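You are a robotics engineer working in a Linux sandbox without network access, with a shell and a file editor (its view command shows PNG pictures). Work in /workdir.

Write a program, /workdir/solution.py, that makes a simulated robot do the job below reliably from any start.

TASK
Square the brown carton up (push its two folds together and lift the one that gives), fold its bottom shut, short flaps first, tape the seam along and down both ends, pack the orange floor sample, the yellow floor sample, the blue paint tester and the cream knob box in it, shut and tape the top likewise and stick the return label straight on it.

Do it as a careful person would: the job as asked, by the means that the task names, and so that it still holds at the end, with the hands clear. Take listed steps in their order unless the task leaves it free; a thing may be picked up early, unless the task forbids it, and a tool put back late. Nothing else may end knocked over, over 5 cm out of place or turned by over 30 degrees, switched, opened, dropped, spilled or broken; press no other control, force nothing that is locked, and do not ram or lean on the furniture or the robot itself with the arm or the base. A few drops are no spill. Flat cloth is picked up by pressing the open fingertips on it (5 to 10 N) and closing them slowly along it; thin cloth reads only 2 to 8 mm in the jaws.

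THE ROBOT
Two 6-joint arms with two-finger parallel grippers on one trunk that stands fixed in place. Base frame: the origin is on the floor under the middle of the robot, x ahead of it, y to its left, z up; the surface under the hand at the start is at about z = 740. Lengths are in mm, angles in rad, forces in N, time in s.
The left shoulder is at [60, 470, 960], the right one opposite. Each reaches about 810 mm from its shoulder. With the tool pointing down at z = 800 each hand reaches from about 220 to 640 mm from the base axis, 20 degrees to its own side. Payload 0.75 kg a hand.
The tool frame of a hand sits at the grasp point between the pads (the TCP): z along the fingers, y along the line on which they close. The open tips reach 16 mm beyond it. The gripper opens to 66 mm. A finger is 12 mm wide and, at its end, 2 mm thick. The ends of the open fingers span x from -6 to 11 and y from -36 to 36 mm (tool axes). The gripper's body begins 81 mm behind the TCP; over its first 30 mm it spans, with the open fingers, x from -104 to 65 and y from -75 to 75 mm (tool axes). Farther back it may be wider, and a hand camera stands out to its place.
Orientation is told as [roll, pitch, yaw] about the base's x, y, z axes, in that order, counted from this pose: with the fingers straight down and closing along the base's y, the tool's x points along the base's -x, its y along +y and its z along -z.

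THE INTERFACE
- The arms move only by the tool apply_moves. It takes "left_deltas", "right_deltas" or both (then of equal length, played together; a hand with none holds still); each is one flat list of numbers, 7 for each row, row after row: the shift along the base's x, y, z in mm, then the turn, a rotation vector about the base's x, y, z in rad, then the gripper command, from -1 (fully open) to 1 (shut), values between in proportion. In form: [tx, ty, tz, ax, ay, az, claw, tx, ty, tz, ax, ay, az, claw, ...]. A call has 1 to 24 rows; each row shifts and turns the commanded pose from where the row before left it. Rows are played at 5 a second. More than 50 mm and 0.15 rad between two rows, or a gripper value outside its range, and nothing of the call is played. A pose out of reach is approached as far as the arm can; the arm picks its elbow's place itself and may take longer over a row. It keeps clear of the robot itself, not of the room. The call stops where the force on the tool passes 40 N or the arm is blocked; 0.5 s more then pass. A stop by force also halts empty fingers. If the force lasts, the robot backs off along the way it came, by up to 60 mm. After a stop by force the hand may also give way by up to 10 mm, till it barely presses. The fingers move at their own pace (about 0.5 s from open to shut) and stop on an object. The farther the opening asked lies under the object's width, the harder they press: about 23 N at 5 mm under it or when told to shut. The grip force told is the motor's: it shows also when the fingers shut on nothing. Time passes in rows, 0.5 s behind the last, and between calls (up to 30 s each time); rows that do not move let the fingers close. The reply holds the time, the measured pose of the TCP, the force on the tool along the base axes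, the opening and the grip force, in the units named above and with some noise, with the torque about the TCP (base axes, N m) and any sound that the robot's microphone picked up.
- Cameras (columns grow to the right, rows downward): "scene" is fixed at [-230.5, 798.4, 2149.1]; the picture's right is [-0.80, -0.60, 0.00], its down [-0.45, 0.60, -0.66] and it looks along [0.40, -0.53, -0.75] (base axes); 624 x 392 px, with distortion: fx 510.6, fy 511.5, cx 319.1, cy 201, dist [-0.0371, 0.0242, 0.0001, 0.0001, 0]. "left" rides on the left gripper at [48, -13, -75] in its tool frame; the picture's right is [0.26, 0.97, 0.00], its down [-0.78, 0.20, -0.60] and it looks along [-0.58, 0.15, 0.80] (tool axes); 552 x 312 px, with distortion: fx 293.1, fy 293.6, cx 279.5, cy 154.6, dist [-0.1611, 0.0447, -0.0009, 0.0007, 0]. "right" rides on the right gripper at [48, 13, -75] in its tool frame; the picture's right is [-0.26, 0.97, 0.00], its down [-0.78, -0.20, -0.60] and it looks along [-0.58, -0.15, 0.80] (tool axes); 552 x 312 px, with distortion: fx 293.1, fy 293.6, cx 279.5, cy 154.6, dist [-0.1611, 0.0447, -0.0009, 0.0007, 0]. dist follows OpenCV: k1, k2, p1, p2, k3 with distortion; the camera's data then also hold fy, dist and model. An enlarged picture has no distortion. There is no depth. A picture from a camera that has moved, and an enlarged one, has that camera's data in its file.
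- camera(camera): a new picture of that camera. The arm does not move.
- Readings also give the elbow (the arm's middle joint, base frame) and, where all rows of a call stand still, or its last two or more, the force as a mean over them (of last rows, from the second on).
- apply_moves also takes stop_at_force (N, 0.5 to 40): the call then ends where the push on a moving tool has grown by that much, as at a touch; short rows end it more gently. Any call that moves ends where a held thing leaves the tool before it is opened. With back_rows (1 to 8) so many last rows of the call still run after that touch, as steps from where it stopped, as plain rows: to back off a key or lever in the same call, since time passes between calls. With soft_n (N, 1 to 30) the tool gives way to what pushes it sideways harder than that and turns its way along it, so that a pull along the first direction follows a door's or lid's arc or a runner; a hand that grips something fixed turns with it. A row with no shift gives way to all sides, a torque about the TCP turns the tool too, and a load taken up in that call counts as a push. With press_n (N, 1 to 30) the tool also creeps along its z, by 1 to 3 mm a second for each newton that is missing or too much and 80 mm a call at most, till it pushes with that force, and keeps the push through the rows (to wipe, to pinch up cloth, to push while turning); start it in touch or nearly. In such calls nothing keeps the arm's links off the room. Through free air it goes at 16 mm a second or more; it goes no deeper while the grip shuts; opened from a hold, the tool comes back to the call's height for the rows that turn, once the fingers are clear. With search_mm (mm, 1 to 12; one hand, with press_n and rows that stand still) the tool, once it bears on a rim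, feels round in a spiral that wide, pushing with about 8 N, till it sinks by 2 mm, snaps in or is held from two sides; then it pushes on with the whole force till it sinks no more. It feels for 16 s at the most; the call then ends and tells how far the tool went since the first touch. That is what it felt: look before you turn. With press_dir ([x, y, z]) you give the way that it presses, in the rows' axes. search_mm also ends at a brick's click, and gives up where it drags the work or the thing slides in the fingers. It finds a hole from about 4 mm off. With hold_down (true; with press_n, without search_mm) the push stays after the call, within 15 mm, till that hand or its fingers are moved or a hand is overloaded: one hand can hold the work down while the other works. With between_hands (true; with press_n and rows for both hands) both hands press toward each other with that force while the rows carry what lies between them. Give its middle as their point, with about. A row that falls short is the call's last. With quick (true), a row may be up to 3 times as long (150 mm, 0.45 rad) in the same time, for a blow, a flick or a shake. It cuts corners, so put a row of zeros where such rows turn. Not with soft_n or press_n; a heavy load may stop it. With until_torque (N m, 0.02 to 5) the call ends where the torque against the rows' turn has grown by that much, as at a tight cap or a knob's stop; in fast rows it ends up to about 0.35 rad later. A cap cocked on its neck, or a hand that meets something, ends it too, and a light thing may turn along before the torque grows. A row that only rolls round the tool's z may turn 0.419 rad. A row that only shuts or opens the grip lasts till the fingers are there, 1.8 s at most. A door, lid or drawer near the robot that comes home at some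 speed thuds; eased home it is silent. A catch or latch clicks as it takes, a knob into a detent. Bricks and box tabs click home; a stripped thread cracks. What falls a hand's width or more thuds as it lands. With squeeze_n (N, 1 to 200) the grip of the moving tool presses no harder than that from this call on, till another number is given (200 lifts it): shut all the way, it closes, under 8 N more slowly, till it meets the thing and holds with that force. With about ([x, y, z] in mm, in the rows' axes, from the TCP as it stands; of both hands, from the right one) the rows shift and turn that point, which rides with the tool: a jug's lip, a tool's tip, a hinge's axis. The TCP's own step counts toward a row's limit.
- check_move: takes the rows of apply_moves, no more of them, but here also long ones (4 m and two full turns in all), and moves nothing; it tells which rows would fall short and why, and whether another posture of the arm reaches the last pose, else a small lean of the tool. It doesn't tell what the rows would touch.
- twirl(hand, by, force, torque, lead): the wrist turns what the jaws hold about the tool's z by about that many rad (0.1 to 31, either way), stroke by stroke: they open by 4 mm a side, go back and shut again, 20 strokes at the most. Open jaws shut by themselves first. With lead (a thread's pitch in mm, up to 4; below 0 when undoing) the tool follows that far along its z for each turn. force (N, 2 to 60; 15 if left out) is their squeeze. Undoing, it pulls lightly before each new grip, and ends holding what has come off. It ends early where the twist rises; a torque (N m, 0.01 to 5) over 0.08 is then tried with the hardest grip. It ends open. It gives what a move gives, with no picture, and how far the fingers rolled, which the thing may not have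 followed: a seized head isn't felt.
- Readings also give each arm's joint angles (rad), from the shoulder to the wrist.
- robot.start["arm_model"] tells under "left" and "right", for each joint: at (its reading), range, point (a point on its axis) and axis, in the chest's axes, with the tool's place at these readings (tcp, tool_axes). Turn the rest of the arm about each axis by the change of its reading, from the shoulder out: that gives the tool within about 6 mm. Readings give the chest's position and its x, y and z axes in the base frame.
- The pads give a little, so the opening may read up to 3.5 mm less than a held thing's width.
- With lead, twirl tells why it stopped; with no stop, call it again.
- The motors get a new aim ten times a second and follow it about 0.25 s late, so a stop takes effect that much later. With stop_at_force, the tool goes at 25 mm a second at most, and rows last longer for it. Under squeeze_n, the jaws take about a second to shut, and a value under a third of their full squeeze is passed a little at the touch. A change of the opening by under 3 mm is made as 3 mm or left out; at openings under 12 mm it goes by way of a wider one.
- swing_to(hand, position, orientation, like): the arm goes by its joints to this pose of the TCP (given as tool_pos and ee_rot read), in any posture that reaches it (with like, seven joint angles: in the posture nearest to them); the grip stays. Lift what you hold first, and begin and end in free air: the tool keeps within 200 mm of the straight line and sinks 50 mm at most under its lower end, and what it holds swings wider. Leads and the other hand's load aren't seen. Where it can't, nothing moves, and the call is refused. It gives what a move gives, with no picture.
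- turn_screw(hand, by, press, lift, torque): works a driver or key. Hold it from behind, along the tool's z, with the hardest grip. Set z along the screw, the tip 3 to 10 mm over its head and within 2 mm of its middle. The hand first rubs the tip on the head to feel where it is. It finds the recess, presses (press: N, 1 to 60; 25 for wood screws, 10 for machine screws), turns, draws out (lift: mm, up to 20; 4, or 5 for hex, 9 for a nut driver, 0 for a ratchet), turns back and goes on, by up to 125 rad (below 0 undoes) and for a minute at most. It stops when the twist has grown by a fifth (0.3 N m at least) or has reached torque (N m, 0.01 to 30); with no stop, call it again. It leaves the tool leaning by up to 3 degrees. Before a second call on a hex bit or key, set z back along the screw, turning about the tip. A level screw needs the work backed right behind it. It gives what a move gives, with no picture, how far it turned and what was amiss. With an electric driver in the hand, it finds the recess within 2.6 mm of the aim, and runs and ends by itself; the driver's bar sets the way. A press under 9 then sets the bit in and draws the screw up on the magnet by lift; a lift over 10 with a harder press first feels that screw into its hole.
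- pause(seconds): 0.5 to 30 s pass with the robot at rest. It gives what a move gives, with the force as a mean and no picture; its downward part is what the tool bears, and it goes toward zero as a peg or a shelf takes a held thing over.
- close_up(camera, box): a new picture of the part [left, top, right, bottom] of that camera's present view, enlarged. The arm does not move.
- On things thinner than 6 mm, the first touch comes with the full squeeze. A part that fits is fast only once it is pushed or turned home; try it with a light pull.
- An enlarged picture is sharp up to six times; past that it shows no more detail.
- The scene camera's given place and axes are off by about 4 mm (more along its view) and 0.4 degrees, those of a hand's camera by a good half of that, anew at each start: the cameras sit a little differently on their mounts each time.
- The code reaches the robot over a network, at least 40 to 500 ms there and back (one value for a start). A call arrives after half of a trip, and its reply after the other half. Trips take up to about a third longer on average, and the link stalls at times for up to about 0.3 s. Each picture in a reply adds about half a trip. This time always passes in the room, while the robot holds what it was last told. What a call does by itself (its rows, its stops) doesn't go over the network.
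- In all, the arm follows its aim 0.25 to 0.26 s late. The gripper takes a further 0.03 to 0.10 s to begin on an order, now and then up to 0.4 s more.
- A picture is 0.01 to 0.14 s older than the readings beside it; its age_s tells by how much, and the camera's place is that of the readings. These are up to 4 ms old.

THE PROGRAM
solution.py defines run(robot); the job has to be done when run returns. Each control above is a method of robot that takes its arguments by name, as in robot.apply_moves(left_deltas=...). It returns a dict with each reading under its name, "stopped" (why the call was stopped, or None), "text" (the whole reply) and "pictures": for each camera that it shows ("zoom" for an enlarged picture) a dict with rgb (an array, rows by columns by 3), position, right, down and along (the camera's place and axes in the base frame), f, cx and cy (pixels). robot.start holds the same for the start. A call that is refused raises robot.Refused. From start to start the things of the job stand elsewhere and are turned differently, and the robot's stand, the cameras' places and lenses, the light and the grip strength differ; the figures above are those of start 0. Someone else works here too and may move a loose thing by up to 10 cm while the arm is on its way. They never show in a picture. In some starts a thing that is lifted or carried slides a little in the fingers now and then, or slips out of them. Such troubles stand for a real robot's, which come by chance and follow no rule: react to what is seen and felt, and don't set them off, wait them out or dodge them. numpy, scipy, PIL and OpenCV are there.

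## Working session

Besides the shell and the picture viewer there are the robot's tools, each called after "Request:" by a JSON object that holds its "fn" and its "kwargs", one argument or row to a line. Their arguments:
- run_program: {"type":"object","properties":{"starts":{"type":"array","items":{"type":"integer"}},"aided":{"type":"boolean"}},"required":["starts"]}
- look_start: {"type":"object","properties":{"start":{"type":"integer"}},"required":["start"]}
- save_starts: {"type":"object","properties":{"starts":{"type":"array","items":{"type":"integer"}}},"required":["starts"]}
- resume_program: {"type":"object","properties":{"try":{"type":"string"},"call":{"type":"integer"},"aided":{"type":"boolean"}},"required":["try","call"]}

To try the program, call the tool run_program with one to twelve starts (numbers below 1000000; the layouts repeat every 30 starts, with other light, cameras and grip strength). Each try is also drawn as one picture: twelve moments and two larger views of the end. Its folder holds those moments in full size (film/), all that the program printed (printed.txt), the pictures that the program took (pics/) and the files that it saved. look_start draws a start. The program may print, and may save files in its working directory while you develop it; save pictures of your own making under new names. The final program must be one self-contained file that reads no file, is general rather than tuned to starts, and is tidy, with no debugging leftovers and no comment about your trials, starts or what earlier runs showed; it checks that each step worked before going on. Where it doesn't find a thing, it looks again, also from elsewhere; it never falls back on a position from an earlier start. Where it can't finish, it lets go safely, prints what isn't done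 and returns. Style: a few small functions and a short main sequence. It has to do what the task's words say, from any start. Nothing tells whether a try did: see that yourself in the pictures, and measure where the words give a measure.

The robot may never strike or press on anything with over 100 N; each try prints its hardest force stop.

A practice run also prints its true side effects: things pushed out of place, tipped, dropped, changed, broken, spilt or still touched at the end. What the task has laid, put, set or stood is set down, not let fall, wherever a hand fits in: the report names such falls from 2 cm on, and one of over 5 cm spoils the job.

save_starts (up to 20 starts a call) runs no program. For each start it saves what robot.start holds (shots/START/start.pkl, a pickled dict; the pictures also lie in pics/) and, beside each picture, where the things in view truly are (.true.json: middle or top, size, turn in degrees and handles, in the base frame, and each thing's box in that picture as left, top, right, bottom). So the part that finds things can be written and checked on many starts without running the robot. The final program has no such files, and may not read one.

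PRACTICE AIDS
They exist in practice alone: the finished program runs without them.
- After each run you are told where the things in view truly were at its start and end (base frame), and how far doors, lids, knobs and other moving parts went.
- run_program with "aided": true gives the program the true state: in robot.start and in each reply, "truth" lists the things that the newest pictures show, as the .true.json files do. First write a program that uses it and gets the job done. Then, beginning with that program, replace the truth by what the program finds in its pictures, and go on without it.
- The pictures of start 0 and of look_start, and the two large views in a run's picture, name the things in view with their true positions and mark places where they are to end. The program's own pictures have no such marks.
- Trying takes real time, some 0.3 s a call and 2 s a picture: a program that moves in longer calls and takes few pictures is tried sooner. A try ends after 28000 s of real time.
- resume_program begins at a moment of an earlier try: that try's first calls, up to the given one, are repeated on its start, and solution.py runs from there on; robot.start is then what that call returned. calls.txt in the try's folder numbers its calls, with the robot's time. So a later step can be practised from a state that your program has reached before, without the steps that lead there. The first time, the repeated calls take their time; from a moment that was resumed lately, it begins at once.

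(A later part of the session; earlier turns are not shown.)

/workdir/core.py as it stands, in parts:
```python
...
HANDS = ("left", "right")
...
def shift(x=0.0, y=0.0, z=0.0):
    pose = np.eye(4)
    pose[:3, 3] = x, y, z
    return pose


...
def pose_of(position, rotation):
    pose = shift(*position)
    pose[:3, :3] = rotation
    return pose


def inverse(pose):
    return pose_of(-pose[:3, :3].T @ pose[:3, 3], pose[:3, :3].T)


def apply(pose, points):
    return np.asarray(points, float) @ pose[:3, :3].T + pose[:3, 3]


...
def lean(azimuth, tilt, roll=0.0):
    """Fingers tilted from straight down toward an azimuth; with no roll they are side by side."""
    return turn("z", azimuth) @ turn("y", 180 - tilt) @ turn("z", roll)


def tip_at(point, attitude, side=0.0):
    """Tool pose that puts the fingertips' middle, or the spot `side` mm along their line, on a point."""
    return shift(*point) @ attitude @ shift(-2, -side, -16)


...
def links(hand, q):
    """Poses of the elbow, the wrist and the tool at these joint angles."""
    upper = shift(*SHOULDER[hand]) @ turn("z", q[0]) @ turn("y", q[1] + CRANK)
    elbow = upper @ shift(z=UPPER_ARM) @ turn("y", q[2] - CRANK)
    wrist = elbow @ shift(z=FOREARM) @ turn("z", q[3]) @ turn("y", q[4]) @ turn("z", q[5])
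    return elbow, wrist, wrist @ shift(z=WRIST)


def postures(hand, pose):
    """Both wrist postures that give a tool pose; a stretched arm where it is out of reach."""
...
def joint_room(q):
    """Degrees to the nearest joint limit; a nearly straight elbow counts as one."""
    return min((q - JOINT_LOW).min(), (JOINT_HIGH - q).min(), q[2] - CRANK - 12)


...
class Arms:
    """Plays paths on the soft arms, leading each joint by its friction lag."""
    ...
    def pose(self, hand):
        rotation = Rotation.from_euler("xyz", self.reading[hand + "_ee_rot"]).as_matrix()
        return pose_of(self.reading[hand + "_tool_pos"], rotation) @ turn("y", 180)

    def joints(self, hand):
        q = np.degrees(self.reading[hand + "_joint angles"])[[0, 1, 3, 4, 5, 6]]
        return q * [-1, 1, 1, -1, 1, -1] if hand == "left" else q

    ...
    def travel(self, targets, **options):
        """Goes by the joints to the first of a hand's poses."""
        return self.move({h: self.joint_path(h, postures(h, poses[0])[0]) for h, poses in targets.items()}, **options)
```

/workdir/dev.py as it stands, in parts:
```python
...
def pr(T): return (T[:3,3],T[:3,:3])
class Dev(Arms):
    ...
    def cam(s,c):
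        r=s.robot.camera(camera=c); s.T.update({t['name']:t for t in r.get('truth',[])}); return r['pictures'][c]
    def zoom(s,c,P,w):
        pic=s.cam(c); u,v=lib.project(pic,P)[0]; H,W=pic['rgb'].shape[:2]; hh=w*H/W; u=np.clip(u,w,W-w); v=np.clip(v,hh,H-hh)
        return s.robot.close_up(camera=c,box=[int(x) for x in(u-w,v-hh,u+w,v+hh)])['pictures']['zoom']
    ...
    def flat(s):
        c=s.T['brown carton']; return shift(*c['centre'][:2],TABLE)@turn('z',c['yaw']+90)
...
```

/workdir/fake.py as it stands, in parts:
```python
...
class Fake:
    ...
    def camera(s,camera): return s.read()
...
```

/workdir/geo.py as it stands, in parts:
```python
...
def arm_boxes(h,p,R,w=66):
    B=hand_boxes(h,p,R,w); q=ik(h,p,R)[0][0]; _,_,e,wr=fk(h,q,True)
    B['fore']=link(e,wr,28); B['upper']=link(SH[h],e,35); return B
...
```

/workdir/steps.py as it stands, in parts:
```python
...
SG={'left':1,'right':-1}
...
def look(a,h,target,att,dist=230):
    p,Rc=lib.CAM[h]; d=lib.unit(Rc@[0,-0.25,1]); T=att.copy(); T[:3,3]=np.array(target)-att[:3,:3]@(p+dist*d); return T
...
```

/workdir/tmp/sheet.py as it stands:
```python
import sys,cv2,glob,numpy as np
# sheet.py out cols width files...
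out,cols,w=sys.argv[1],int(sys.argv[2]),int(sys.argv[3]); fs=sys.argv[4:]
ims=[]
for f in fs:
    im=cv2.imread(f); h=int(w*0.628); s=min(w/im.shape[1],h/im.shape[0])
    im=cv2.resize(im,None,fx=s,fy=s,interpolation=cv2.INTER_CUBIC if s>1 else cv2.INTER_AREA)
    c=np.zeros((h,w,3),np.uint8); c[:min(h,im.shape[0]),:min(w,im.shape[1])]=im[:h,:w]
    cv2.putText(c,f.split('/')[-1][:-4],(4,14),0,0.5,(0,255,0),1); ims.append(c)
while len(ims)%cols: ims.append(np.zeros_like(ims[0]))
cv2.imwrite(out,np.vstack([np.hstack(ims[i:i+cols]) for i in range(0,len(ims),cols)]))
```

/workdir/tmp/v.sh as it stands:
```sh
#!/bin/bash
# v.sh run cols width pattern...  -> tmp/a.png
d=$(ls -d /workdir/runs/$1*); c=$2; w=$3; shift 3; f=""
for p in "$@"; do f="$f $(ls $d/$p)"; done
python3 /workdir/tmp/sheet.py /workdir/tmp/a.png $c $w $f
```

Request:
{"fn": "resume_program", "kwargs": {
  "try": "070_start20",
  "call": 330,
  "aided": true
}}

```text
start 20: the program ran to its end; ended at 785 s after 124 calls; force stops 0; side effects: cream knob box was let fall 2 cm into its place; picture: runs/073_start20/film.png
truly, at the start (base frame, mm): brown carton middle [428.0, 70.0, 742.0], turned -90.0 degrees; orange floor sample middle [304.0, 298.0, 750.0], turned 29.0 degrees; brown carton inside top [383.0, 70.0, 823.0], turned -90.0 degrees; yellow floor sample middle [416.0, 275.0, 750.0], turned -92.0 degrees; blue paint tester middle [637.0, 248.0, 760.0], turned 18.0 degrees; cream knob box middle [484.0, 366.0, 759.0], turned -83.0 degrees; return label middle [648.0, -200.0, 815.0], turned -90.0 degrees; brown carton back bottom flap middle [337.0, -90.0, 751.0], turned to 0.0 degrees (shut 90.0, open 0.0); brown carton front bottom flap middle [337.0, 70.0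, 742.0], turned to 0.0 degrees (shut 90.0, open 0.0); brown carton back wall middle [428.0, -90.0, 751.0], turned to 178.0 degrees (shut 90.0, open 0.0); brown carton left bottom flap middle [341.0, 100.0, 748.0], turned to 0.0 degrees (shut 90.0, open 0.0); brown carton left wall middle [428.0, 100.0, 748.0], turned to 2.0 degrees (shut 90.0, open 0.0); brown carton left top flap middle [515.0, 100.0, 748.0], turned to 0.0 degrees (shut 90.0, open 0.0); brown carton back top flap middle [519.0, -90.0, 751.0], turned to 0.0 degrees (shut 90.0, open 0.0); brown carton front top flap middle [519.0, 70.0, 742.0], turned to 0.0 degrees (shut 90.0, open 0.0); red tape gun middle [452.0, -318.0, 769.0], turned 5.0 degrees
truly, at the end (base frame, mm): brown carton middle [419.0, 17.0, 792.0], turned -73.0 degrees; blue paint tester middle [628.0, 189.0, 760.0], turned 14.0 degrees; return label middle [303.0, -18.0, 846.0], turned 18.0 degrees; brown carton right top flap middle [361.0, -78.0, 837.0], turned to 93.1 degrees (shut 90.0, open 0.0); brown carton right wall middle [375.0, -116.0, 792.0], turned to 88.0 degrees (shut 90.0, open 0.0); brown carton back top flap middle [303.0, -24.0, 843.0], turned to 90.3 degrees (shut 90.0, open 0.0); brown carton front top flap middle [380.0, 5.0, 843.0], turned to 90.3 degrees (shut 90.0, open 0.0); brown carton right bottom flap middle [361.0, -78.0, 745.0], turned to 89.7 degrees (shut 90.0, open 0.0); brown carton left top flap middle [322.0, 59.0, 837.0], turned to 93.0 degrees (shut 90.0, open 0.0); brown carton back wall middle [264.0, -36.0, 792.0], turned to 92.0 degrees (shut 90.0, open 0.0); brown carton left wall middle [309.0, 98.0, 792.0], turned to 88.0 degrees (shut 90.0, open 0.0); brown carton back bottom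 flap middle [303.0, -24.0, 742.0], turned to 90.0 degrees (shut 90.0, open 0.0); red tape gun middle [445.0, -320.0, 769.0], turned 6.0 degrees; label feeder middle [674.0, -200.0, 777.0], turned -90.0 degrees
truly, parts that move: brown carton back bottom flap turns from 90 (shut) to 0 (open) degrees: 0 at the start, 0 to 90 on the way, 90 at the end; brown carton front bottom flap turns from 90 (shut) to 0 (open) degrees: 0 at the start, 0 to 0 on the way, 0 at the end; brown carton back wall turns from 90 (shut) to 0 (open) degrees: 178 at the start, 92 to 178 on the way, 92 at the end; brown carton left bottom flap turns from 90 (shut) to 0 (open) degrees: 0 at the start, 0 to 0 on the way, 0 at the end; brown carton left wall turns from 90 (shut) to 0 (open) degrees: 2 at the start, 2 to 88 on the way, 88 at the end; brown carton left top flap turns from 90 (shut) to 0 (open) degrees: 0 at the start, 0 to 93.1 on the way, 93 at the end; brown carton back top flap turns from 90 (shut) to 0 (open) degrees: 0 at the start, 0 to 90.4 on the way, 90.3 at the end; brown carton front top flap turns from 90 (shut) to 0 (open) degrees: 0 at the start, 0 to 90.4 on the way, 90.3 at the end
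, 'yaw': -90.0, 'tilt': 36, 'foot_top_z': [888.0, 951.0]}
over tip [315.  -44.2 920.9] F [-4.0, -3.7, 1.2] w 0.0  {'centre': [303.0, -11.0, 895.0], 'size': [76.0, 114.0, 0.0], 'yaw': 18.0, 'tilt': 38, 'foot_top_z': [863.0, 928.0]}
    in B [-37.6   7.1  54.5]
(-30, 55) tip [315.  -45.1 903.5] F [0.4, 0.6, 2.6] w 0.0  {'centre': [303.0, -12.0, 878.0], 'size': [76.0, 114.0, 0.0], 'yaw': 18.0, 'tilt': 38, 'foot_top_z': [845.0, 910.0]}
    in B [-37.9   6.2  37.5]
(-35, 40) tip [316.2 -50.1 888. ] F [-0.2, 1.4, 2.8] w 0.0  {'centre': [303.0, -13.0, 870.0], 'size': [76.0, 114.0, 0.0], 'yaw': 18.0, 'tilt': 28, 'foot_top_z': [845.0, 895.0]}
    in B [-38.2   5.2  29.5]
(-40, 25) tip [318.2 -56.5 871.7] F [0.9, 0.8, 1.2] w 0.0  {'centre': [304.0, -16.0, 862.0], 'size': [76.0, 114.0, 0.0], 'yaw': 18.0, 'tilt': 17, 'foot_top_z': [845.0, 879.0]}
    in B [-38.1   2.1  21.5]
(-43, 12) tip [317.3 -58.2 858.9] F [-0.2, -0.3, 2.6] w 0.0  {'centre': [303.0, -17.0, 855.0], 'size': [76.0, 114.0, 0.0], 'yaw': 18.0, 'tilt': 5, 'foot_top_z': [845.0, 866.0]}
    in B [-39.4   1.4  14.5]
(-44, 3) tip [317.4 -58.7 852.9] F [-2.8, -3.0, 6.5] w 0.0  {'centre': [303.0, -17.0, 852.0], 'size': [76.0, 114.0, 0.0], 'yaw': 18.0, 'tilt': 2, 'foot_top_z': [845.0, 860.0]}
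    in B [-39.4   1.4  11.5]
held tip [317.8 -58.7 852.6] F [-2.2, -3.2, 4.5] w 0.0  {'centre': [303.0, -17.0, 852.0], 'size': [76.0, 114.0, 0.0], 'yaw': 18.0, 'tilt': 0, 'foot_top_z': [845.0, 860.0]}
    in B [-39.4   1.4  11.5]
open tip [318.8 -57.7 851.2] F [-2.5, -2.0, 7.1] w 13.1  {'centre': [303.0, -18.0, 848.0], 'size': [76.0, 114.0, 0.0], 'yaw': 18.0, 'tilt': 0, 'foot_top_z': [845.0, 852.0]}
    in B [-39.7   0.4   7.5]
back tip [322.6 -65.1 851.5] F [2.2, 4.0, -3.4] w 13.8  {'centre': [303.0, -18.0, 847.0], 'size': [76.0, 114.0, 0.0], 'yaw': 18.0, 'tilt': 0, 'foot_top_z': [844.0, 849.0]}
    in B [-39.7   0.4   6.5]
back2 tip [329.4 -86.2 855.8] F [4.2, 3.1, -4.0] w 14.0  {'centre': [303.0, -18.0, 846.0], 'size': [76.0, 114.0, 0.0], 'yaw': 18.0, 'tilt': 0, 'foot_top_z': [844.0, 848.0]}
    in B [-39.7   0.4   5.5]
away tip [ 346.1 -142.1  906.2] F [5.4, 1.7, -2.6] w 14.0  {'centre': [303.0, -18.0, 846.0], 'size': [76.0, 114.0, 0.0], 'yaw': 18.0, 'tilt': 0, 'foot_top_z': [844.0, 847.0]}
    in B [-39.7   0.4   5.5]
end tip [ 344.8 -142.6  906.4] F [3.7, 2.0, -3.4] w 14.0  {'centre': [303.0, -18.0, 846.0], 'size': [76.0, 114.0, 0.0], 'yaw': 18.0, 'tilt': 0, 'foot_top_z': [844.0, 847.0]}
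    in B [-39.7   0.4   5.5]
```

```bash
cd /workdir; grep -A12 "^slid\|!!" runs/073_start20/printed.txt | cut -c1-230 | head -12; Z=($(ls runs/073_start20/pics | grep 'zoom.png' | tail -2)); RR=($(ls runs/073_start20/pics | grep 'right.png' | tail -14)); sh tmp/v.sh 073 3 520 "pics/${Z[0]}" "pics/${Z[1]}" "pics/${RR[0]}" "pics/${RR[1]}" "pics/${RR[3]}" "pics/${RR[13]}"
```

```text
slid t722 | l tip [365.9 118.3 806.6] err [-3.3 -5.4  1. ] F [ 4.  1. -4.] w 66 | r tip [ 436.8 -104.7  807.5] err [ 6.1 -1.1  1.8] F [ 9. -3. -3.] w 66 | [420.0, 16.0, 792.0] -73.0 90  btf:90 ftf:90 ltf:93 lw:88 rbf:90 rtf:93 rw:
[341.1  -6.8 840.5] [419.0, 17.0, 792.0] -73.0 90  btf:90 ftf:90 ltf:93 lw:88 rbf:90 rtf:93 rw:88
at tip [ 601.6 -201.   810.5] F [1.8, 1.5, -2.1] w 21.6  {'centre': [648.0, -200.0, 815.0], 'size': [76.0, 114.0, 0.0], 'yaw': -90.0, 'tilt': 0, 'foot_top_z': [814.0, 816.0]}
pinched tip [ 604.2 -200.7  820.7] F [-2.9, -0.2, 6.4] w 0.1  {'centre': [649.0, -200.0, 821.0], 'size': [76.0, 114.0, 0.0], 'yaw': -90.0, 'tilt': 0, 'foot_top_z': [815.0, 828.0]}
up tip [ 563.8 -197.6  943.9] F [5.3, 3.4, -3.4] w 0.0  {'centre': [601.0, -199.0, 920.0], 'size': [76.0, 114.0, 0.0], 'yaw': -90.0, 'tilt': 36, 'foot_top_z': [888.0, 951.0]}
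over tip [315.  -44.2 920.9] F [-4.0, -3.7, 1.2] w 0.0  {'centre': [303.0, -11.0, 895.0], 'size': [76.0, 114.0, 0.0], 'yaw': 18.0, 'tilt': 38, 'foot_top_z': [863.0, 928.0]}
    in B [-37.6   7.1  54.5]
(-30, 55) tip [315.  -45.1 903.5] F [0.4, 0.6, 2.6] w 0.0  {'centre': [303.0, -12.0, 878.0], 'size': [76.0, 114.0, 0.0], 'yaw': 18.0, 'tilt': 38, 'foot_top_z': [845.0, 910.0]}
    in B [-37.9   6.2  37.5]
(-35, 40) tip [316.2 -50.1 888. ] F [-0.2, 1.4, 2.8] w 0.0  {'centre': [303.0, -13.0, 870.0], 'size': [76.0, 114.0, 0.0], 'yaw': 18.0, 'tilt': 28, 'foot_top_z': [845.0, 895.0]}
    in B [-38.2   5.2  29.5]
(-40, 25) tip [318.2 -56.5 871.7] F [0.9, 0.8, 1.2] w 0.0  {'centre': [304.0, -16.0, 862.0], 'size': [76.0, 114.0, 0.0], 'yaw': 18.0, 'tilt': 17, 'foot_top_z': [845.0, 879.0]}
```

View /workdir/tmp/a.png

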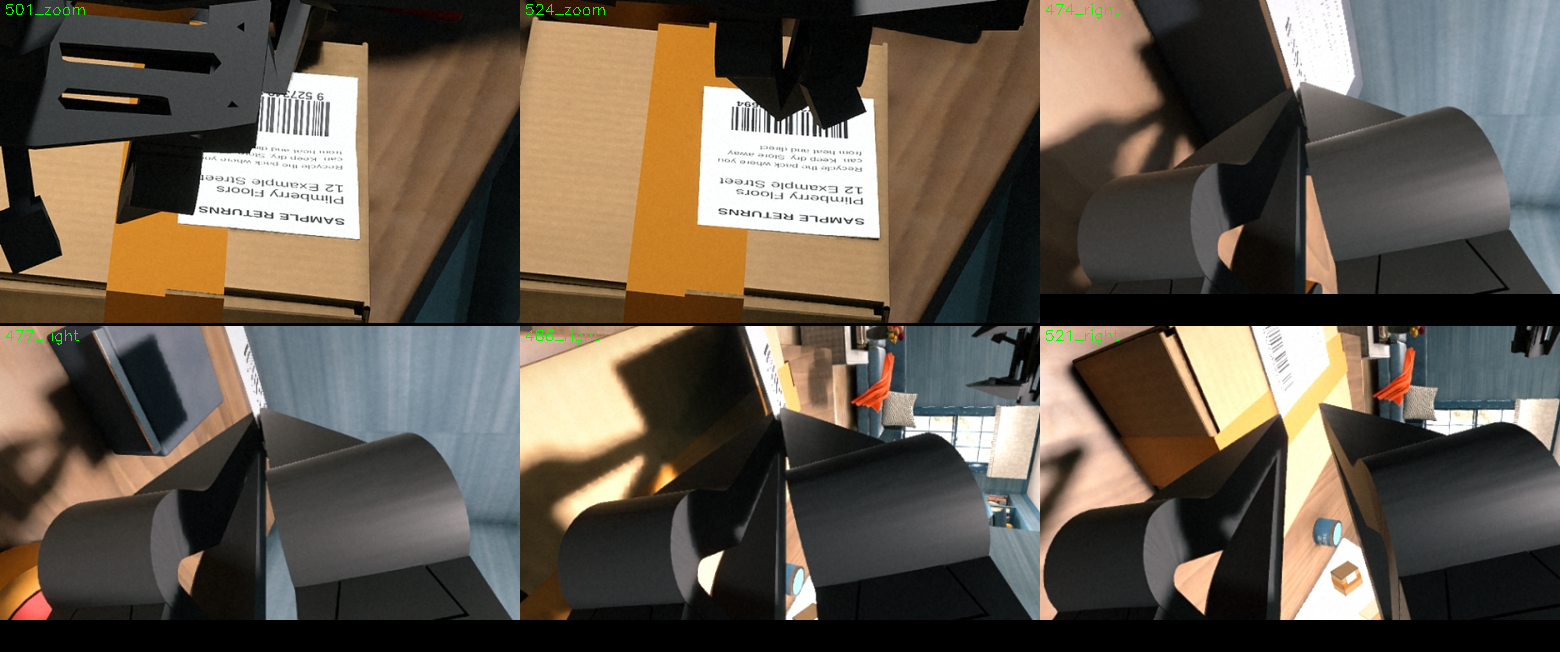

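```bash
cd /workdir; python3 - <<'E'
import json,pickle
for c in('left','right'):
    d=json.load(open(f'shots/20/pics/000_{c}.true.json')); print(type(d), d.keys() if isinstance(d,dict) else '')
    for t in (d['things'] if isinstance(d,dict) and 'things' in d else d): print('  ',t)
s=pickle.load(open('shots/20/start.pkl','rb')); print(s.keys()); print(s['pictures']['left'].keys())
E
python3 tmp/sheet.py tmp/a.png 6 310 $(for i in $(seq 0 29); do echo shots/$i/pics/000_scene.png; done)
```

```text
<class 'dict'> dict_keys(['time_s', 'things'])
   {'name': 'brown carton', 'centre': [428.0, 70.0, 742.0], 'size': [220.0, 101.0, 4.0], 'yaw': -90.0, 'tilt': 0, 'foot_top_z': [740.0, 743.0], 'box': [140, -13, 150, 69]}
   {'name': 'orange floor sample', 'centre': [304.0, 298.0, 750.0], 'size': [100.0, 50.0, 20.0], 'yaw': 29.0, 'tilt': 0, 'foot_top_z': [740.0, 760.0], 'box': [249, -23, 302, -2]}
   {'name': 'brown carton inside', 'top': [383.0, 70.0, 823.0], 'size': [208.0, 148.0], 'yaw': -90.0}
   {'name': 'yellow floor sample', 'centre': [416.0, 275.0, 750.0], 'size': [120.0, 48.0, 20.0], 'yaw': -92.0, 'tilt': 0, 'foot_top_z': [740.0, 760.0], 'box': [167, 4, 280, 80]}
   {'name': 'blue paint tester', 'centre': [637.0, 248.0, 760.0], 'size': [54.0, 54.0, 41.0], 'yaw': 18.0, 'tilt': 0, 'foot_top_z': [740.0, 781.0], 'box': [161, 164, 202, 208]}
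   {'name': 'cream knob box', 'centre': [484.0, 366.0, 759.0], 'size': [70.0, 45.0, 38.0], 'yaw': -83.0, 'tilt': 0, 'foot_top_z': [740.0, 778.0], 'box': [254, 90, 316, 140]}
   {'name': 'return label', 'centre': [648.0, -200.0, 815.0], 'size': [76.0, 114.0, 0.0], 'yaw': -90.0, 'tilt': 0, 'foot_top_z': [814.0, 816.0]}
   {'name': 'brown carton back bottom flap', 'centre': [337.0, -90.0, 751.0], 'handles': [[304.0, -126.0, 751.0]], 'moves': 'turns', 'axis': [0.0, -1.0, 0.0], 'pivot': [377.0, -90.0, 751.0], 'now': 0.0, 'shut_open': [90.0, 0.0]}
   {'name': 'brown carton front bottom flap', 'centre': [337.0, 70.0, 742.0], 'handles': [[304.0, 106.0, 742.0]], 'moves': 'turns', 'axis': [0.0, 1.0, 0.0], 'pivot': [377.0, 70.0, 742.0], 'now': 0.0, 'shut_open': [90.0, 0.0]}
   {'name': 'brown carton back wall', 'centre': [428.0, -90.0, 751.0], 'moves': 'turns', 'axis': [-1.0, 0.0, 0.0], 'pivot': [428.0, -200.0, 749.0], 'now': 178.0, 'shut_open': [90.0, 0.0], 'box': [-5, -8, 27, 52]}
   {'name': 'brown carton left bottom flap', 'centre': [341.0, 100.0, 748.0], 'handles': [[308.0, 74.0, 749.0]], 'moves': 'turns', 'axis': [0.0, -1.0, 0.03], 'pivot': [381.0, 100.0, 748.0], 'now': 0.0, 'shut_open': [90.0, 0.0], 'box': [109, -18, 145, -5]}
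   {'name': 'brown carton left wall', 'centre': [428.0, 100.0, 748.0], 'moves': 'turns', 'axis': [-1.0, 0.0, 0.0], 'pivot': [428.0, 20.0, 749.0], 'now': 2.0, 'shut_open': [90.0, 0.0], 'box': [6, -18, 149, 77]}
   {'name': 'brown carton left top flap', 'centre': [515.0, 100.0, 748.0], 'handles': [[548.0, 100.0, 748.0]], 'moves': 'turns', 'axis': [0.0, 1.0, -0.03], 'pivot': [475.0, 100.0, 748.0], 'now': 0.0, 'shut_open': [90.0, 0.0], 'box': [22, 40, 135, 83]}
   {'name': 'brown carton back top flap', 'centre': [519.0, -90.0, 751.0], 'handles': [[552.0, -90.0, 751.0]], 'moves': 'turns', 'axis': [0.0, 1.0, 0.0], 'pivot': [479.0, -90.0, 751.0], 'now': 0.0, 'shut_open': [90.0, 0.0], 'box': [-6, 42, 29, 85]}
   {'name': 'brown carton front top flap', 'centre': [519.0, 70.0, 742.0], 'handles': [[552.0, 70.0, 742.0]], 'moves': 'turns', 'axis': [0.0, -1.0, 0.0], 'pivot': [479.0, 70.0, 742.0], 'now': 0.0, 'shut_open': [90.0, 0.0], 'box': [20, 50, 31, 83]}
   {'name': 'red tape gun', 'centre': [452.0, -318.0, 769.0], 'size': [307.0, 125.0, 58.0], 'yaw': 5.0, 'tilt': 0, 'foot_top_z': [740.0, 798.0], 'handles': [[360.0, -343.0, 769.0]]}
<class 'dict'> dict_keys(['time_s', 'things'])
   {'name': 'brown carton', 'centre': [428.0, 70.0, 742.0], 'size': [220.0, 101.0, 4.0], 'yaw': -90.0, 'tilt': 0, 'foot_top_z': [740.0, 743.0]}
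   {'name': 'orange floor sample', 'centre': [304.0, 298.0, 750.0], 'size': [100.0, 50.0, 20.0], 'yaw': 29.0, 'tilt': 0, 'foot_top_z': [740.0, 760.0], 'box': [553, -8, 564, 7]}
   {'name': 'brown carton inside', 'top': [383.0, 70.0, 823.0], 'size': [208.0, 148.0], 'yaw': -90.0}
   {'name': 'yellow floor sample', 'centre': [416.0, 275.0, 750.0], 'size': [120.0, 48.0, 20.0], 'yaw': -92.0, 'tilt': 0, 'foot_top_z': [740.0, 760.0], 'box': [480, 24, 566, 79]}
   {'name': 'blue paint tester', 'centre': [637.0, 248.0, 760.0], 'size': [54.0, 54.0, 41.0], 'yaw': 18.0, 'tilt': 0, 'foot_top_z': [740.0, 781.0], 'box': [489, 167, 510, 186]}
   {'name': 'cream knob box', 'centre': [484.0, 366.0, 759.0], 'size': [70.0, 45.0, 38.0], 'yaw': -83.0, 'tilt': 0, 'foot_top_z': [740.0, 778.0], 'box': [552, 75, 566, 83]}
   {'name': 'return label', 'centre': [648.0, -200.0, 815.0], 'size': [76.0, 114.0, 0.0], 'yaw': -90.0, 'tilt': 0, 'foot_top_z': [814.0, 816.0], 'box': [212, 223, 273, 266]}
   {'name': 'brown carton back bottom flap', 'centre': [337.0, -90.0, 751.0], 'handles': [[304.0, -126.0, 751.0]], 'moves': 'turns', 'axis': [0.0, -1.0, 0.0], 'pivot': [377.0, -90.0, 751.0], 'now': 0.0, 'shut_open': [90.0, 0.0], 'box': [170, -5, 348, 93]}
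   {'name': 'brown carton front bottom flap', 'centre': [337.0, 70.0, 742.0], 'handles': [[304.0, 106.0, 742.0]], 'moves': 'turns', 'axis': [0.0, 1.0, 0.0], 'pivot': [377.0, 70.0, 742.0], 'now': 0.0, 'shut_open': [90.0, 0.0], 'box': [293, -23, 423, 60]}
   {'name': 'brown carton back wall', 'centre': [428.0, -90.0, 751.0], 'moves': 'turns', 'axis': [-1.0, 0.0, 0.0], 'pivot': [428.0, -200.0, 749.0], 'now': 178.0, 'shut_open': [90.0, 0.0], 'box': [192, 58, 357, 151]}
   {'name': 'brown carton left bottom flap', 'centre': [341.0, 100.0, 748.0], 'handles': [[308.0, 74.0, 749.0]], 'moves': 'turns', 'axis': [0.0, -1.0, 0.03], 'pivot': [381.0, 100.0, 748.0], 'now': 0.0, 'shut_open': [90.0, 0.0], 'box': [343, -22, 475, 67]}
   {'name': 'brown carton left wall', 'centre': [428.0, 100.0, 748.0], 'moves': 'turns', 'axis': [-1.0, 0.0, 0.0], 'pivot': [428.0, 20.0, 749.0], 'now': 2.0, 'shut_open': [90.0, 0.0], 'box': [349, 33, 470, 124]}
   {'name': 'brown carton left top flap', 'centre': [515.0, 100.0, 748.0], 'handles': [[548.0, 100.0, 748.0]], 'moves': 'turns', 'axis': [0.0, 1.0, -0.03], 'pivot': [475.0, 100.0, 748.0], 'now': 0.0, 'shut_open': [90.0, 0.0], 'box': [358, 116, 409, 164]}
   {'name': 'brown carton back top flap', 'centre': [519.0, -90.0, 751.0], 'handles': [[552.0, -90.0, 751.0]], 'moves': 'turns', 'axis': [0.0, 1.0, 0.0], 'pivot': [479.0, -90.0, 751.0], 'now': 0.0, 'shut_open': [90.0, 0.0], 'box': [219, 125, 358, 186]}
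   {'name': 'brown carton front top flap', 'centre': [519.0, 70.0, 742.0], 'handles': [[552.0, 70.0, 742.0]], 'moves': 'turns', 'axis': [0.0, -1.0, 0.0], 'pivot': [479.0, 70.0, 742.0], 'now': 0.0, 'shut_open': [90.0, 0.0], 'box': [355, 122, 361, 163]}
   {'name': 'red tape gun', 'centre': [452.0, -318.0, 769.0], 'size': [307.0, 125.0, 58.0], 'yaw': 5.0, 'tilt': 0, 'foot_top_z': [740.0, 798.0], 'handles': [[360.0, -343.0, 769.0]], 'box': [65, 64, 195, 199]}
dict_keys(['stopped', 'text', 'time_s', 'left_tool_pos', 'left_ee_rot', 'left_force', 'left_torque', 'left_gripper_width', 'left_grip_force', 'left_joint angles', 'left_elbow', 'right_tool_pos', 'right_ee_rot', 'right_force', 'right_torque', 'right_gripper_width', 'right_grip_force', 'right_joint angles', 'right_elbow', 'chest position', 'chest axes', 'pictures', 'arm_model'])
dict_keys(['position', 'right', 'down', 'along', 'f', 'cx', 'cy', 'fy', 'dist', 'model', 'age_s', 'rgb'])
```

View /workdir/tmp/a.png

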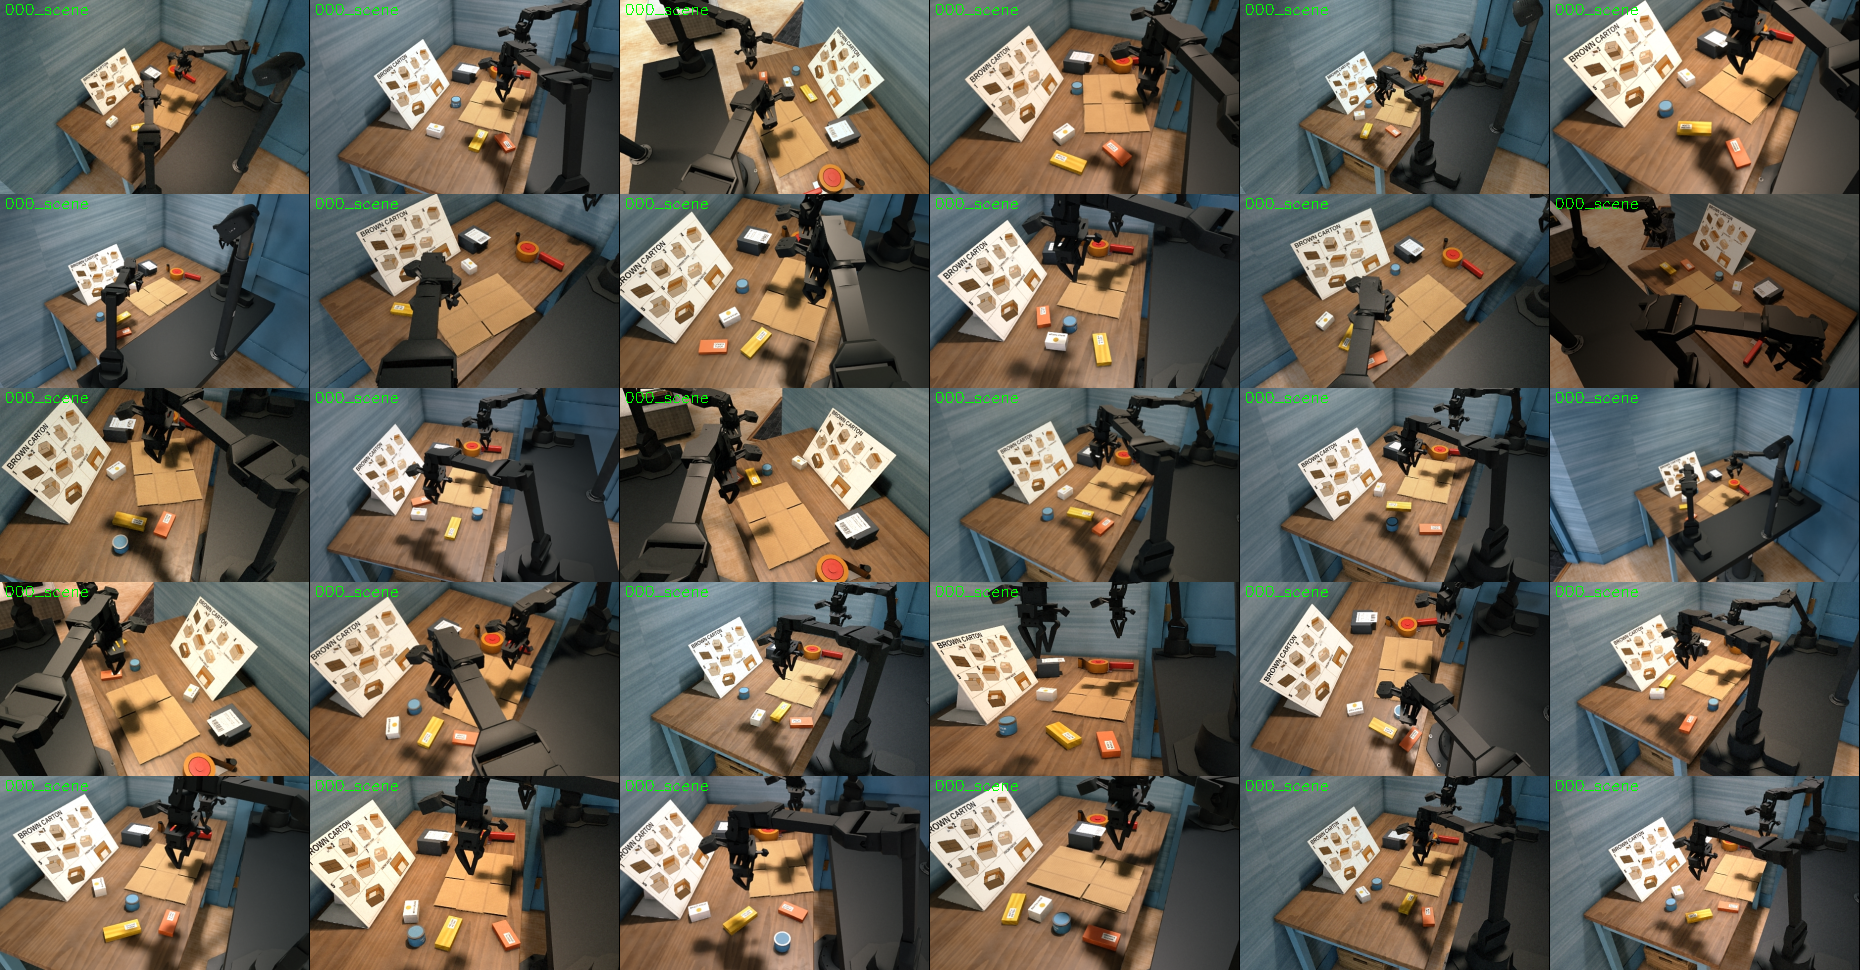

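```bash
cd /workdir; python3 - <<'E'
import pickle,sys
from core import *
np.set_printoptions(precision=2,suppress=True,linewidth=200)
class Rb: pass
for k in range(0,30,2):
    s=pickle.load(open(f'shots/{k}/start.pkl','rb')); r=Rb(); r.start=s; a=Arms(r); o=[]
    for h in HANDS:
        p=s['pictures'][h]; C=inverse(a.pose(h))@pose_of(p['position'],np.column_stack([p['right'],p['down'],p['along']])); o+=[C[:3,3].round(),C[:3,2],p['rgb'].shape[:2],p['f'],p.get('dist',[0])[0]]
    p=s['pictures']['scene']; print(k,*o[:5],'|',*o[5:7],'| scene',np.round(p['position']),p['f'],p['rgb'].shape[:2],s['chest position'])
E
```

```text
0 [ 48. -12. -75.] [-0.58  0.15  0.8 ] (312, 552) 293.1 -0.1611 | [ 49.  12. -75.] [-0.58 -0.15  0.8 ] | scene [-230.  798. 2149.] 510.6 (392, 624) [0.1, 0.1, 960.0]
2 [ 48. -13. -75.] [-0.58  0.15  0.8 ] (312, 552) 293.1 -0.1611 | [ 48.  12. -75.] [-0.58 -0.15  0.8 ] | scene [ 262. -438. 1595.] 370.5 (392, 624) [0.1, 0.2, 960.0]
4 [ 47. -12. -75.] [-0.58  0.15  0.8 ] (312, 552) 293.1 -0.1611 | [ 48.  13. -75.] [-0.58 -0.15  0.8 ] | scene [-235. 1236. 1906.] 510.6 (392, 624) [-0.1, -0.0, 960.0]
6 [ 47. -13. -75.] [-0.58  0.15  0.8 ] (312, 552) 293.1 -0.1611 | [ 48.  13. -76.] [-0.58 -0.15  0.8 ] | scene [-570.  818. 1881.] 510.6 (392, 624) [0.0, 0.1, 959.9]
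8 [ 48. -13. -75.] [-0.58  0.15  0.8 ] (312, 552) 293.1 -0.1611 | [ 47.  12. -75.] [-0.58 -0.15  0.8 ] | scene [ 228.  471. 1586.] 510.6 (392, 624) [-0.0, 0.0, 960.0]
10 [ 47. -12. -75.] [-0.58  0.15  0.8 ] (312, 552) 293.1 -0.1611 | [ 48.  13. -76.] [-0.58 -0.15  0.8 ] | scene [  64.  349. 1679.] 452.5 (392, 624) [0.1, -0.2, 959.9]
12 [ 47. -13. -75.] [-0.58  0.15  0.8 ] (312, 552) 293.1 -0.1611 | [ 48.  13. -75.] [-0.58 -0.15  0.8 ] | scene [ 222.  733. 1544.] 510.6 (392, 624) [-0.0, 0.1, 960.1]
14 [ 48. -12. -75.] [-0.58  0.15  0.8 ] (312, 552) 293.1 -0.1611 | [ 48.  13. -76.] [-0.58 -0.15  0.8 ] | scene [ 240. -504. 1531.] 444.0 (392, 624) [0.1, -0.0, 960.1]
16 [ 48. -13. -75.] [-0.58  0.15  0.8 ] (312, 552) 293.1 -0.1611 | [ 47.  12. -75.] [-0.58 -0.15  0.8 ] | scene [ 117. 1073. 1585.] 510.6 (392, 624) [-0.2, 0.3, 959.9]
18 [ 48. -13. -75.] [-0.58  0.15  0.8 ] (312, 552) 293.1 -0.1611 | [ 47.  13. -76.] [-0.58 -0.15  0.8 ] | scene [ 218. -679. 1566.] 464.0 (392, 624) [0.0, 0.1, 960.0]
20 [ 48. -12. -75.] [-0.58  0.16  0.8 ] (312, 552) 293.1 -0.1611 | [ 48.  12. -76.] [-0.58 -0.15  0.8 ] | scene [  21. 1069. 1534.] 510.6 (392, 624) [0.2, 0.0, 959.9]
22 [ 47. -12. -75.] [-0.58  0.15  0.8 ] (312, 552) 293.1 -0.1611 | [ 48.  13. -75.] [-0.58 -0.15  0.8 ] | scene [ 329.  478. 1672.] 433.3 (392, 624) [0.0, 0.2, 959.9]
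24 [ 48. -12. -75.] [-0.58  0.15  0.8 ] (312, 552) 293.1 -0.1611 | [ 48.  12. -75.] [-0.58 -0.15  0.8 ] | scene [ 221.  809. 1390.] 479.7 (392, 624) [0.2, -0.0, 959.8]
26 [ 47. -12. -75.] [-0.58  0.15  0.8 ] (312, 552) 293.1 -0.1611 | [ 48.  13. -76.] [-0.58 -0.15  0.8 ] | scene [ 320.  781. 1443.] 487.2 (392, 624) [-0.0, -0.2, 960.1]
28 [ 47. -13. -75.] [-0.58  0.15  0.8 ] (312, 552) 293.1 -0.1611 | [ 48.  13. -75.] [-0.58 -0.15  0.8 ] | scene [ 151. 1021. 1563.] 510.6 (392, 624) [-0.0, -0.1, 960.2]
```

```bash
cd /workdir; cat > solution.py <<'E'
import sys
sys.path.insert(0,'/workdir')
from steps import *
def run(robot):
    a=Dev(robot); rng=np.random.default_rng(int(a.pose('left')[0,3]*10)); a.cam('scene'); F=a.flat(); mid=apply(F,[0,-80,0]); data=[]
    park={h:tip_at([300,SG[h]*400,1080],lean(0,30)) for h in HANDS}
    a.travel({h:[park[h]] for h in HANDS})
    def shot(h):
        a.reading=r=robot.camera(camera=h); data.append({'hand':h,'pic':dict(r['pictures'][h]),'q':a.joints(h) if h!='scene' else None,'pose':a.pose(h) if h!='scene' else None,'truth':r['truth']})
    shot('scene'); data.append({'hand':'zoom','pic':dict(a.zoom('scene',mid,110))})
    for h in HANDS:
        poses=[]
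        while len(poses)<18:
            T=look(a,h,mid+np.r_[rng.uniform(-50,50,2),0],lean(rng.uniform(-150,150),rng.uniform(10,75),rng.uniform(-180,180)),rng.uniform(290,380))
            q=postures(h,T)[0]; B=geo.arm_boxes(h,*pr(T)); low=min(b[0][2]-np.abs(b[1][2])@b[2] for b in B.values()); view=T[:3,:3]@lib.CAM[h][1][:,2]
            if joint_room(q)>12 and q[4]>15 and low>850 and view[2]<-0.55 and T[0,3]<600 and links(h,q)[1][0,3]<620 and T[0,3]>250 and abs(T[1,3])<300: poses.append((q,T))
        q=a.joints(h)
        while poses:
            i=np.argmin([np.abs(p[0]-q).sum() for p in poses]); q,T=poses.pop(i)
            a.go(h,shift(z=50)@a.goal[h]); a.travel({h:[shift(z=40)@T]},step=45); a.go(h,T,wait=2); shot(h)
        a.go(h,shift(z=50)@a.goal[h]); a.travel({h:[park[h]]},step=45)
    pickle.dump(data,open('calib.pkl','wb'))
E
```

```text
(no output)
```

Request:
{"fn": "run_program", "kwargs": {
  "starts": [20,1,9],
  "aided": true
}}

```text
start 20: the program crashed; ended at 5 s after 5 calls; force stops 0; side effects: none; picture: runs/074_start20/film.png
truly, at the start (base frame, mm): brown carton middle [428.0, 70.0, 742.0], turned -90.0 degrees; orange floor sample middle [304.0, 298.0, 750.0], turned 29.0 degrees; brown carton inside top [383.0, 70.0, 823.0], turned -90.0 degrees; yellow floor sample middle [416.0, 275.0, 750.0], turned -92.0 degrees; blue paint tester middle [637.0, 248.0, 760.0], turned 18.0 degrees; cream knob box middle [484.0, 366.0, 759.0], turned -83.0 degrees; return label middle [648.0, -200.0, 815.0], turned -90.0 degrees; brown carton back bottom flap middle [337.0, -90.0, 751.0], turned to 0.0 degrees (shut 90.0, open 0.0); brown carton front bottom flap middle [337.0, 70.0, 742.0], turned to 0.0 degrees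 (shut 90.0, open 0.0); brown carton back wall middle [428.0, -90.0, 751.0], turned to 178.0 degrees (shut 90.0, open 0.0); brown carton left bottom flap middle [341.0, 100.0, 748.0], turned to 0.0 degrees (shut 90.0, open 0.0); brown carton left wall middle [428.0, 100.0, 748.0], turned to 2.0 degrees (shut 90.0, open 0.0); brown carton left top flap middle [515.0, 100.0, 748.0], turned to 0.0 degrees (shut 90.0, open 0.0); brown carton back top flap middle [519.0, -90.0, 751.0], turned to 0.0 degrees (shut 90.0, open 0.0); brown carton front top flap middle [519.0, 70.0, 742.0], turned to 0.0 degrees (shut 90.0, open 0.0); red tape gun middle [452.0, -318.0, 769.0], turned 5.0 degrees
truly, at the end (base frame, mm): brown carton middle [428.0, 70.0, 742.0], turned -90.0 degrees; orange floor sample middle [304.0, 298.0, 750.0], turned 29.0 degrees; brown carton inside top [383.0, 70.0, 823.0], turned -90.0 degrees; yellow floor sample middle [416.0, 275.0, 750.0], turned -92.0 degrees; blue paint tester middle [637.0, 248.0, 760.0], turned 18.0 degrees; cream knob box middle [484.0, 366.0, 759.0], turned -83.0 degrees; return label middle [648.0, -200.0, 815.0], turned -90.0 degrees; red tape gun middle [452.0, -318.0, 769.0], turned 5.0 degrees
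truly, parts that move: brown carton back bottom flap turns from 90 (shut) to 0 (open) degrees: 0 at the start, 0 to 0 on the way, 0 at the end; brown carton front bottom flap turns from 90 (shut) to 0 (open) degrees: 0 at the start, 0 to 0 on the way, 0 at the end; brown carton back wall turns from 90 (shut) to 0 (open) degrees: 178 at the start, 178 to 178 on the way, 178 at the end; brown carton left bottom flap turns from 90 (shut) to 0 (open) degrees: 0 at the start, 0 to 0 on the way, 0 at the end; brown carton left wall turns from 90 (shut) to 0 (open) degrees: 2 at the start, 2 to 2 on the way, 2 at the end; brown carton left top flap turns from 90 (shut) to 0 (open) degrees: 0 at the start, 0 to 0 on the way, 0 at the end; brown carton back top flap turns from 90 (shut) to 0 (open) degrees: 0 at the start, 0 to 0 on the way, 0 at the end; brown carton front top flap turns from 90 (shut) to 0 (open) degrees: 0 at the start, 0 to 0 on the way, 0 at the end
Traceback (most recent call last):
  File "solution.py", line 17, in run
    q=a.joints(h)
  File "/workdir/core.py", line 138, in joints
    q = np.degrees(self.reading[hand + "_joint angles"])[[0, 1, 3, 4, 5, 6]]
                   ~~~~~~~~~~~~^^^^^^^^^^^^^^^^^^^^^^^^
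KeyError: 'left_joint angles'

start 1: the program crashed; ended at 5 s after 5 calls; force stops 0; side effects: none; picture: runs/074_start1/film.png
truly, at the start (base frame, mm): brown carton middle [428.0, -30.0, 742.0], turned -90.0 degrees; orange floor sample middle [305.0, 145.0, 750.0], turned 135.0 degrees; brown carton inside top [383.0, -30.0, 823.0], turned -90.0 degrees; yellow floor sample middle [416.0, 175.0, 750.0], turned -92.0 degrees; blue paint tester middle [616.0, -33.0, 760.0], turned -165.0 degrees; cream knob box middle [618.0, 197.0, 759.0], turned 0.0 degrees; return label middle [648.0, -300.0, 815.0], turned -90.0 degrees; brown carton left bottom flap middle [341.0, 0.0, 748.0], turned to 0.0 degrees (shut 90.0, open 0.0); brown carton left wall middle [428.0, 0.0, 748.0], turned to 2.0 degrees (shut 90.0, open 0.0); brown carton back bottom flap middle [337.0, -190.0, 751.0], turned to 0.0 degrees (shut 90.0, open 0.0); brown carton front bottom flap middle [337.0, -30.0, 742.0], turned to 0.0 degrees (shut 90.0, open 0.0); brown carton back wall middle [428.0, -190.0, 751.0], turned to 178.0 degrees (shut 90.0, open 0.0); brown carton left top flap middle [515.0, 0.0, 748.0], turned to 0.0 degrees (shut 90.0, open 0.0); brown carton back top flap middle [519.0, -190.0, 751.0], turned to 0.0 degrees (shut 90.0, open 0.0); brown carton front top flap middle [519.0, -30.0, 742.0], turned to 0.0 degrees (shut 90.0, open 0.0); red tape gun middle [452.0, -418.0, 769.0], turned 5.0 degrees
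truly, at the end (base frame, mm): brown carton middle [428.0, -30.0, 742.0], turned -90.0 degrees; orange floor sample middle [305.0, 145.0, 750.0], turned 135.0 degrees; brown carton inside top [383.0, -30.0, 823.0], turned -90.0 degrees; yellow floor sample middle [416.0, 175.0, 750.0], turned -92.0 degrees; blue paint tester middle [616.0, -33.0, 760.0], turned -165.0 degrees; cream knob box middle [618.0, 197.0, 759.0], turned 0.0 degrees; return label middle [648.0, -300.0, 815.0], turned -90.0 degrees; red tape gun middle [452.0, -418.0, 769.0], turned 5.0 degrees; brown carton back bottom flap middle [337.0, -190.0, 751.0], turned to 0.0 degrees (shut 90.0, open 0.0); brown carton back wall middle [428.0, -190.0, 751.0], turned to 178.0 degrees (shut 90.0, open 0.0)
truly, parts that move: brown carton left bottom flap turns from 90 (shut) to 0 (open) degrees: 0 at the start, 0 to 0 on the way, 0 at the end; brown carton left wall turns from 90 (shut) to 0 (open) degrees: 2 at the start, 2 to 2 on the way, 2 at the end; brown carton back bottom flap turns from 90 (shut) to 0 (open) degrees: 0 at the start, 0 to 0 on the way, 0 at the end; brown carton front bottom flap turns from 90 (shut) to 0 (open) degrees: 0 at the start, 0 to 0 on the way, 0 at the end; brown carton back wall turns from 90 (shut) to 0 (open) degrees: 178 at the start, 178 to 178 on the way, 178 at the end; brown carton left top flap turns from 90 (shut) to 0 (open) degrees: 0 at the start, 0 to 0 on the way, 0 at the end; brown carton back top flap turns from 90 (shut) to 0 (open) degrees: 0 at the start, 0 to 0 on the way, 0 at the end; brown carton front top flap turns from 90 (shut) to 0 (open) degrees: 0 at the start, 0 to 0 on the way, 0 at the end
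Traceback (most recent call last):
  File "solution.py", line 17, in run
    q=a.joints(h)
  File "/workdir/core.py", line 138, in joints
    q = np.degrees(self.reading[hand + "_joint angles"])[[0, 1, 3, 4, 5, 6]]
                   ~~~~~~~~~~~~^^^^^^^^^^^^^^^^^^^^^^^^
KeyError: 'left_joint angles'

start 9: the program crashed; ended at 6 s after 5 calls; force stops 0; side effects: none; picture: runs/074_start9/film.png
truly, at the start (base frame, mm): brown carton middle [407.0, 27.0, 742.0], turned -94.0 degrees; orange floor sample middle [570.0, 204.0, 750.0], turned -65.0 degrees; brown carton inside top [362.0, 30.0, 823.0], turned -94.0 degrees; yellow floor sample middle [320.0, 301.0, 750.0], turned -70.0 degrees; blue paint tester middle [453.0, 229.0, 760.0], turned -92.0 degrees; cream knob box middle [475.0, 313.0, 759.0], turned -174.0 degrees; return label middle [642.0, -227.0, 815.0], turned -79.0 degrees; brown carton back bottom flap middle [305.0, -126.0, 751.0], turned to 0.0 degrees (shut 90.0, open 0.0); brown carton back wall middle [396.0, -132.0, 751.0], turned to 178.0 degrees (shut 90.0, open 0.0); brown carton front bottom flap middle [316.0, 33.0, 742.0], turned to 0.0 degrees (shut 90.0, open 0.0); brown carton left bottom flap middle [322.0, 63.0, 748.0], turned to 0.0 degrees (shut 90.0, open 0.0); brown carton back top flap middle [487.0, -138.0, 751.0], turned to 0.0 degrees (shut 90.0, open 0.0); brown carton left wall middle [409.0, 57.0, 748.0], turned to 2.0 degrees (shut 90.0, open 0.0); brown carton front top flap middle [498.0, 21.0, 742.0], turned to 0.0 degrees (shut 90.0, open 0.0); brown carton left top flap middle [496.0, 52.0, 748.0], turned to 0.0 degrees (shut 90.0, open 0.0); red tape gun middle [426.0, -347.0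, 769.0], turned -1.0 degrees
truly, at the end (base frame, mm): brown carton middle [407.0, 27.0, 742.0], turned -94.0 degrees; orange floor sample middle [570.0, 204.0, 750.0], turned -65.0 degrees; brown carton inside top [362.0, 30.0, 823.0], turned -94.0 degrees; yellow floor sample middle [320.0, 301.0, 750.0], turned -70.0 degrees; blue paint tester middle [453.0, 229.0, 760.0], turned -92.0 degrees; cream knob box middle [475.0, 313.0, 759.0], turned -174.0 degrees; return label middle [642.0, -227.0, 815.0], turned -79.0 degrees; red tape gun middle [426.0, -347.0, 769.0], turned -1.0 degrees; brown carton back bottom flap middle [305.0, -126.0, 751.0], turned to 0.0 degrees (shut 90.0, open 0.0)
truly, parts that move: brown carton back bottom flap turns from 90 (shut) to 0 (open) degrees: 0 at the start, 0 to 0 on the way, 0 at the end; brown carton back wall turns from 90 (shut) to 0 (open) degrees: 178 at the start, 178 to 178 on the way, 178 at the end; brown carton front bottom flap turns from 90 (shut) to 0 (open) degrees: 0 at the start, 0 to 0 on the way, 0 at the end; brown carton left bottom flap turns from 90 (shut) to 0 (open) degrees: 0 at the start, 0 to 0 on the way, 0 at the end; brown carton back top flap turns from 90 (shut) to 0 (open) degrees: 0 at the start, 0 to 0 on the way, 0 at the end; brown carton left wall turns from 90 (shut) to 0 (open) degrees: 2 at the start, 2 to 2 on the way, 2 at the end; brown carton front top flap turns from 90 (shut) to 0 (open) degrees: 0 at the start, 0 to 0 on the way, 0 at the end; brown carton left top flap turns from 90 (shut) to 0 (open) degrees: 0 at the start, 0 to 0 on the way, 0 at the end
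Traceback (most recent call last):
  File "solution.py", line 17, in run
    q=a.joints(h)
  File "/workdir/core.py", line 138, in joints
    q = np.degrees(self.reading[hand + "_joint angles"])[[0, 1, 3, 4, 5, 6]]
                   ~~~~~~~~~~~~^^^^^^^^^^^^^^^^^^^^^^^^
KeyError: 'left_joint angles'
```

```bash
cd /workdir; sed -i 's/a.reading=r=robot.camera/r=robot.camera/' solution.py
```

```text
(no output)
```

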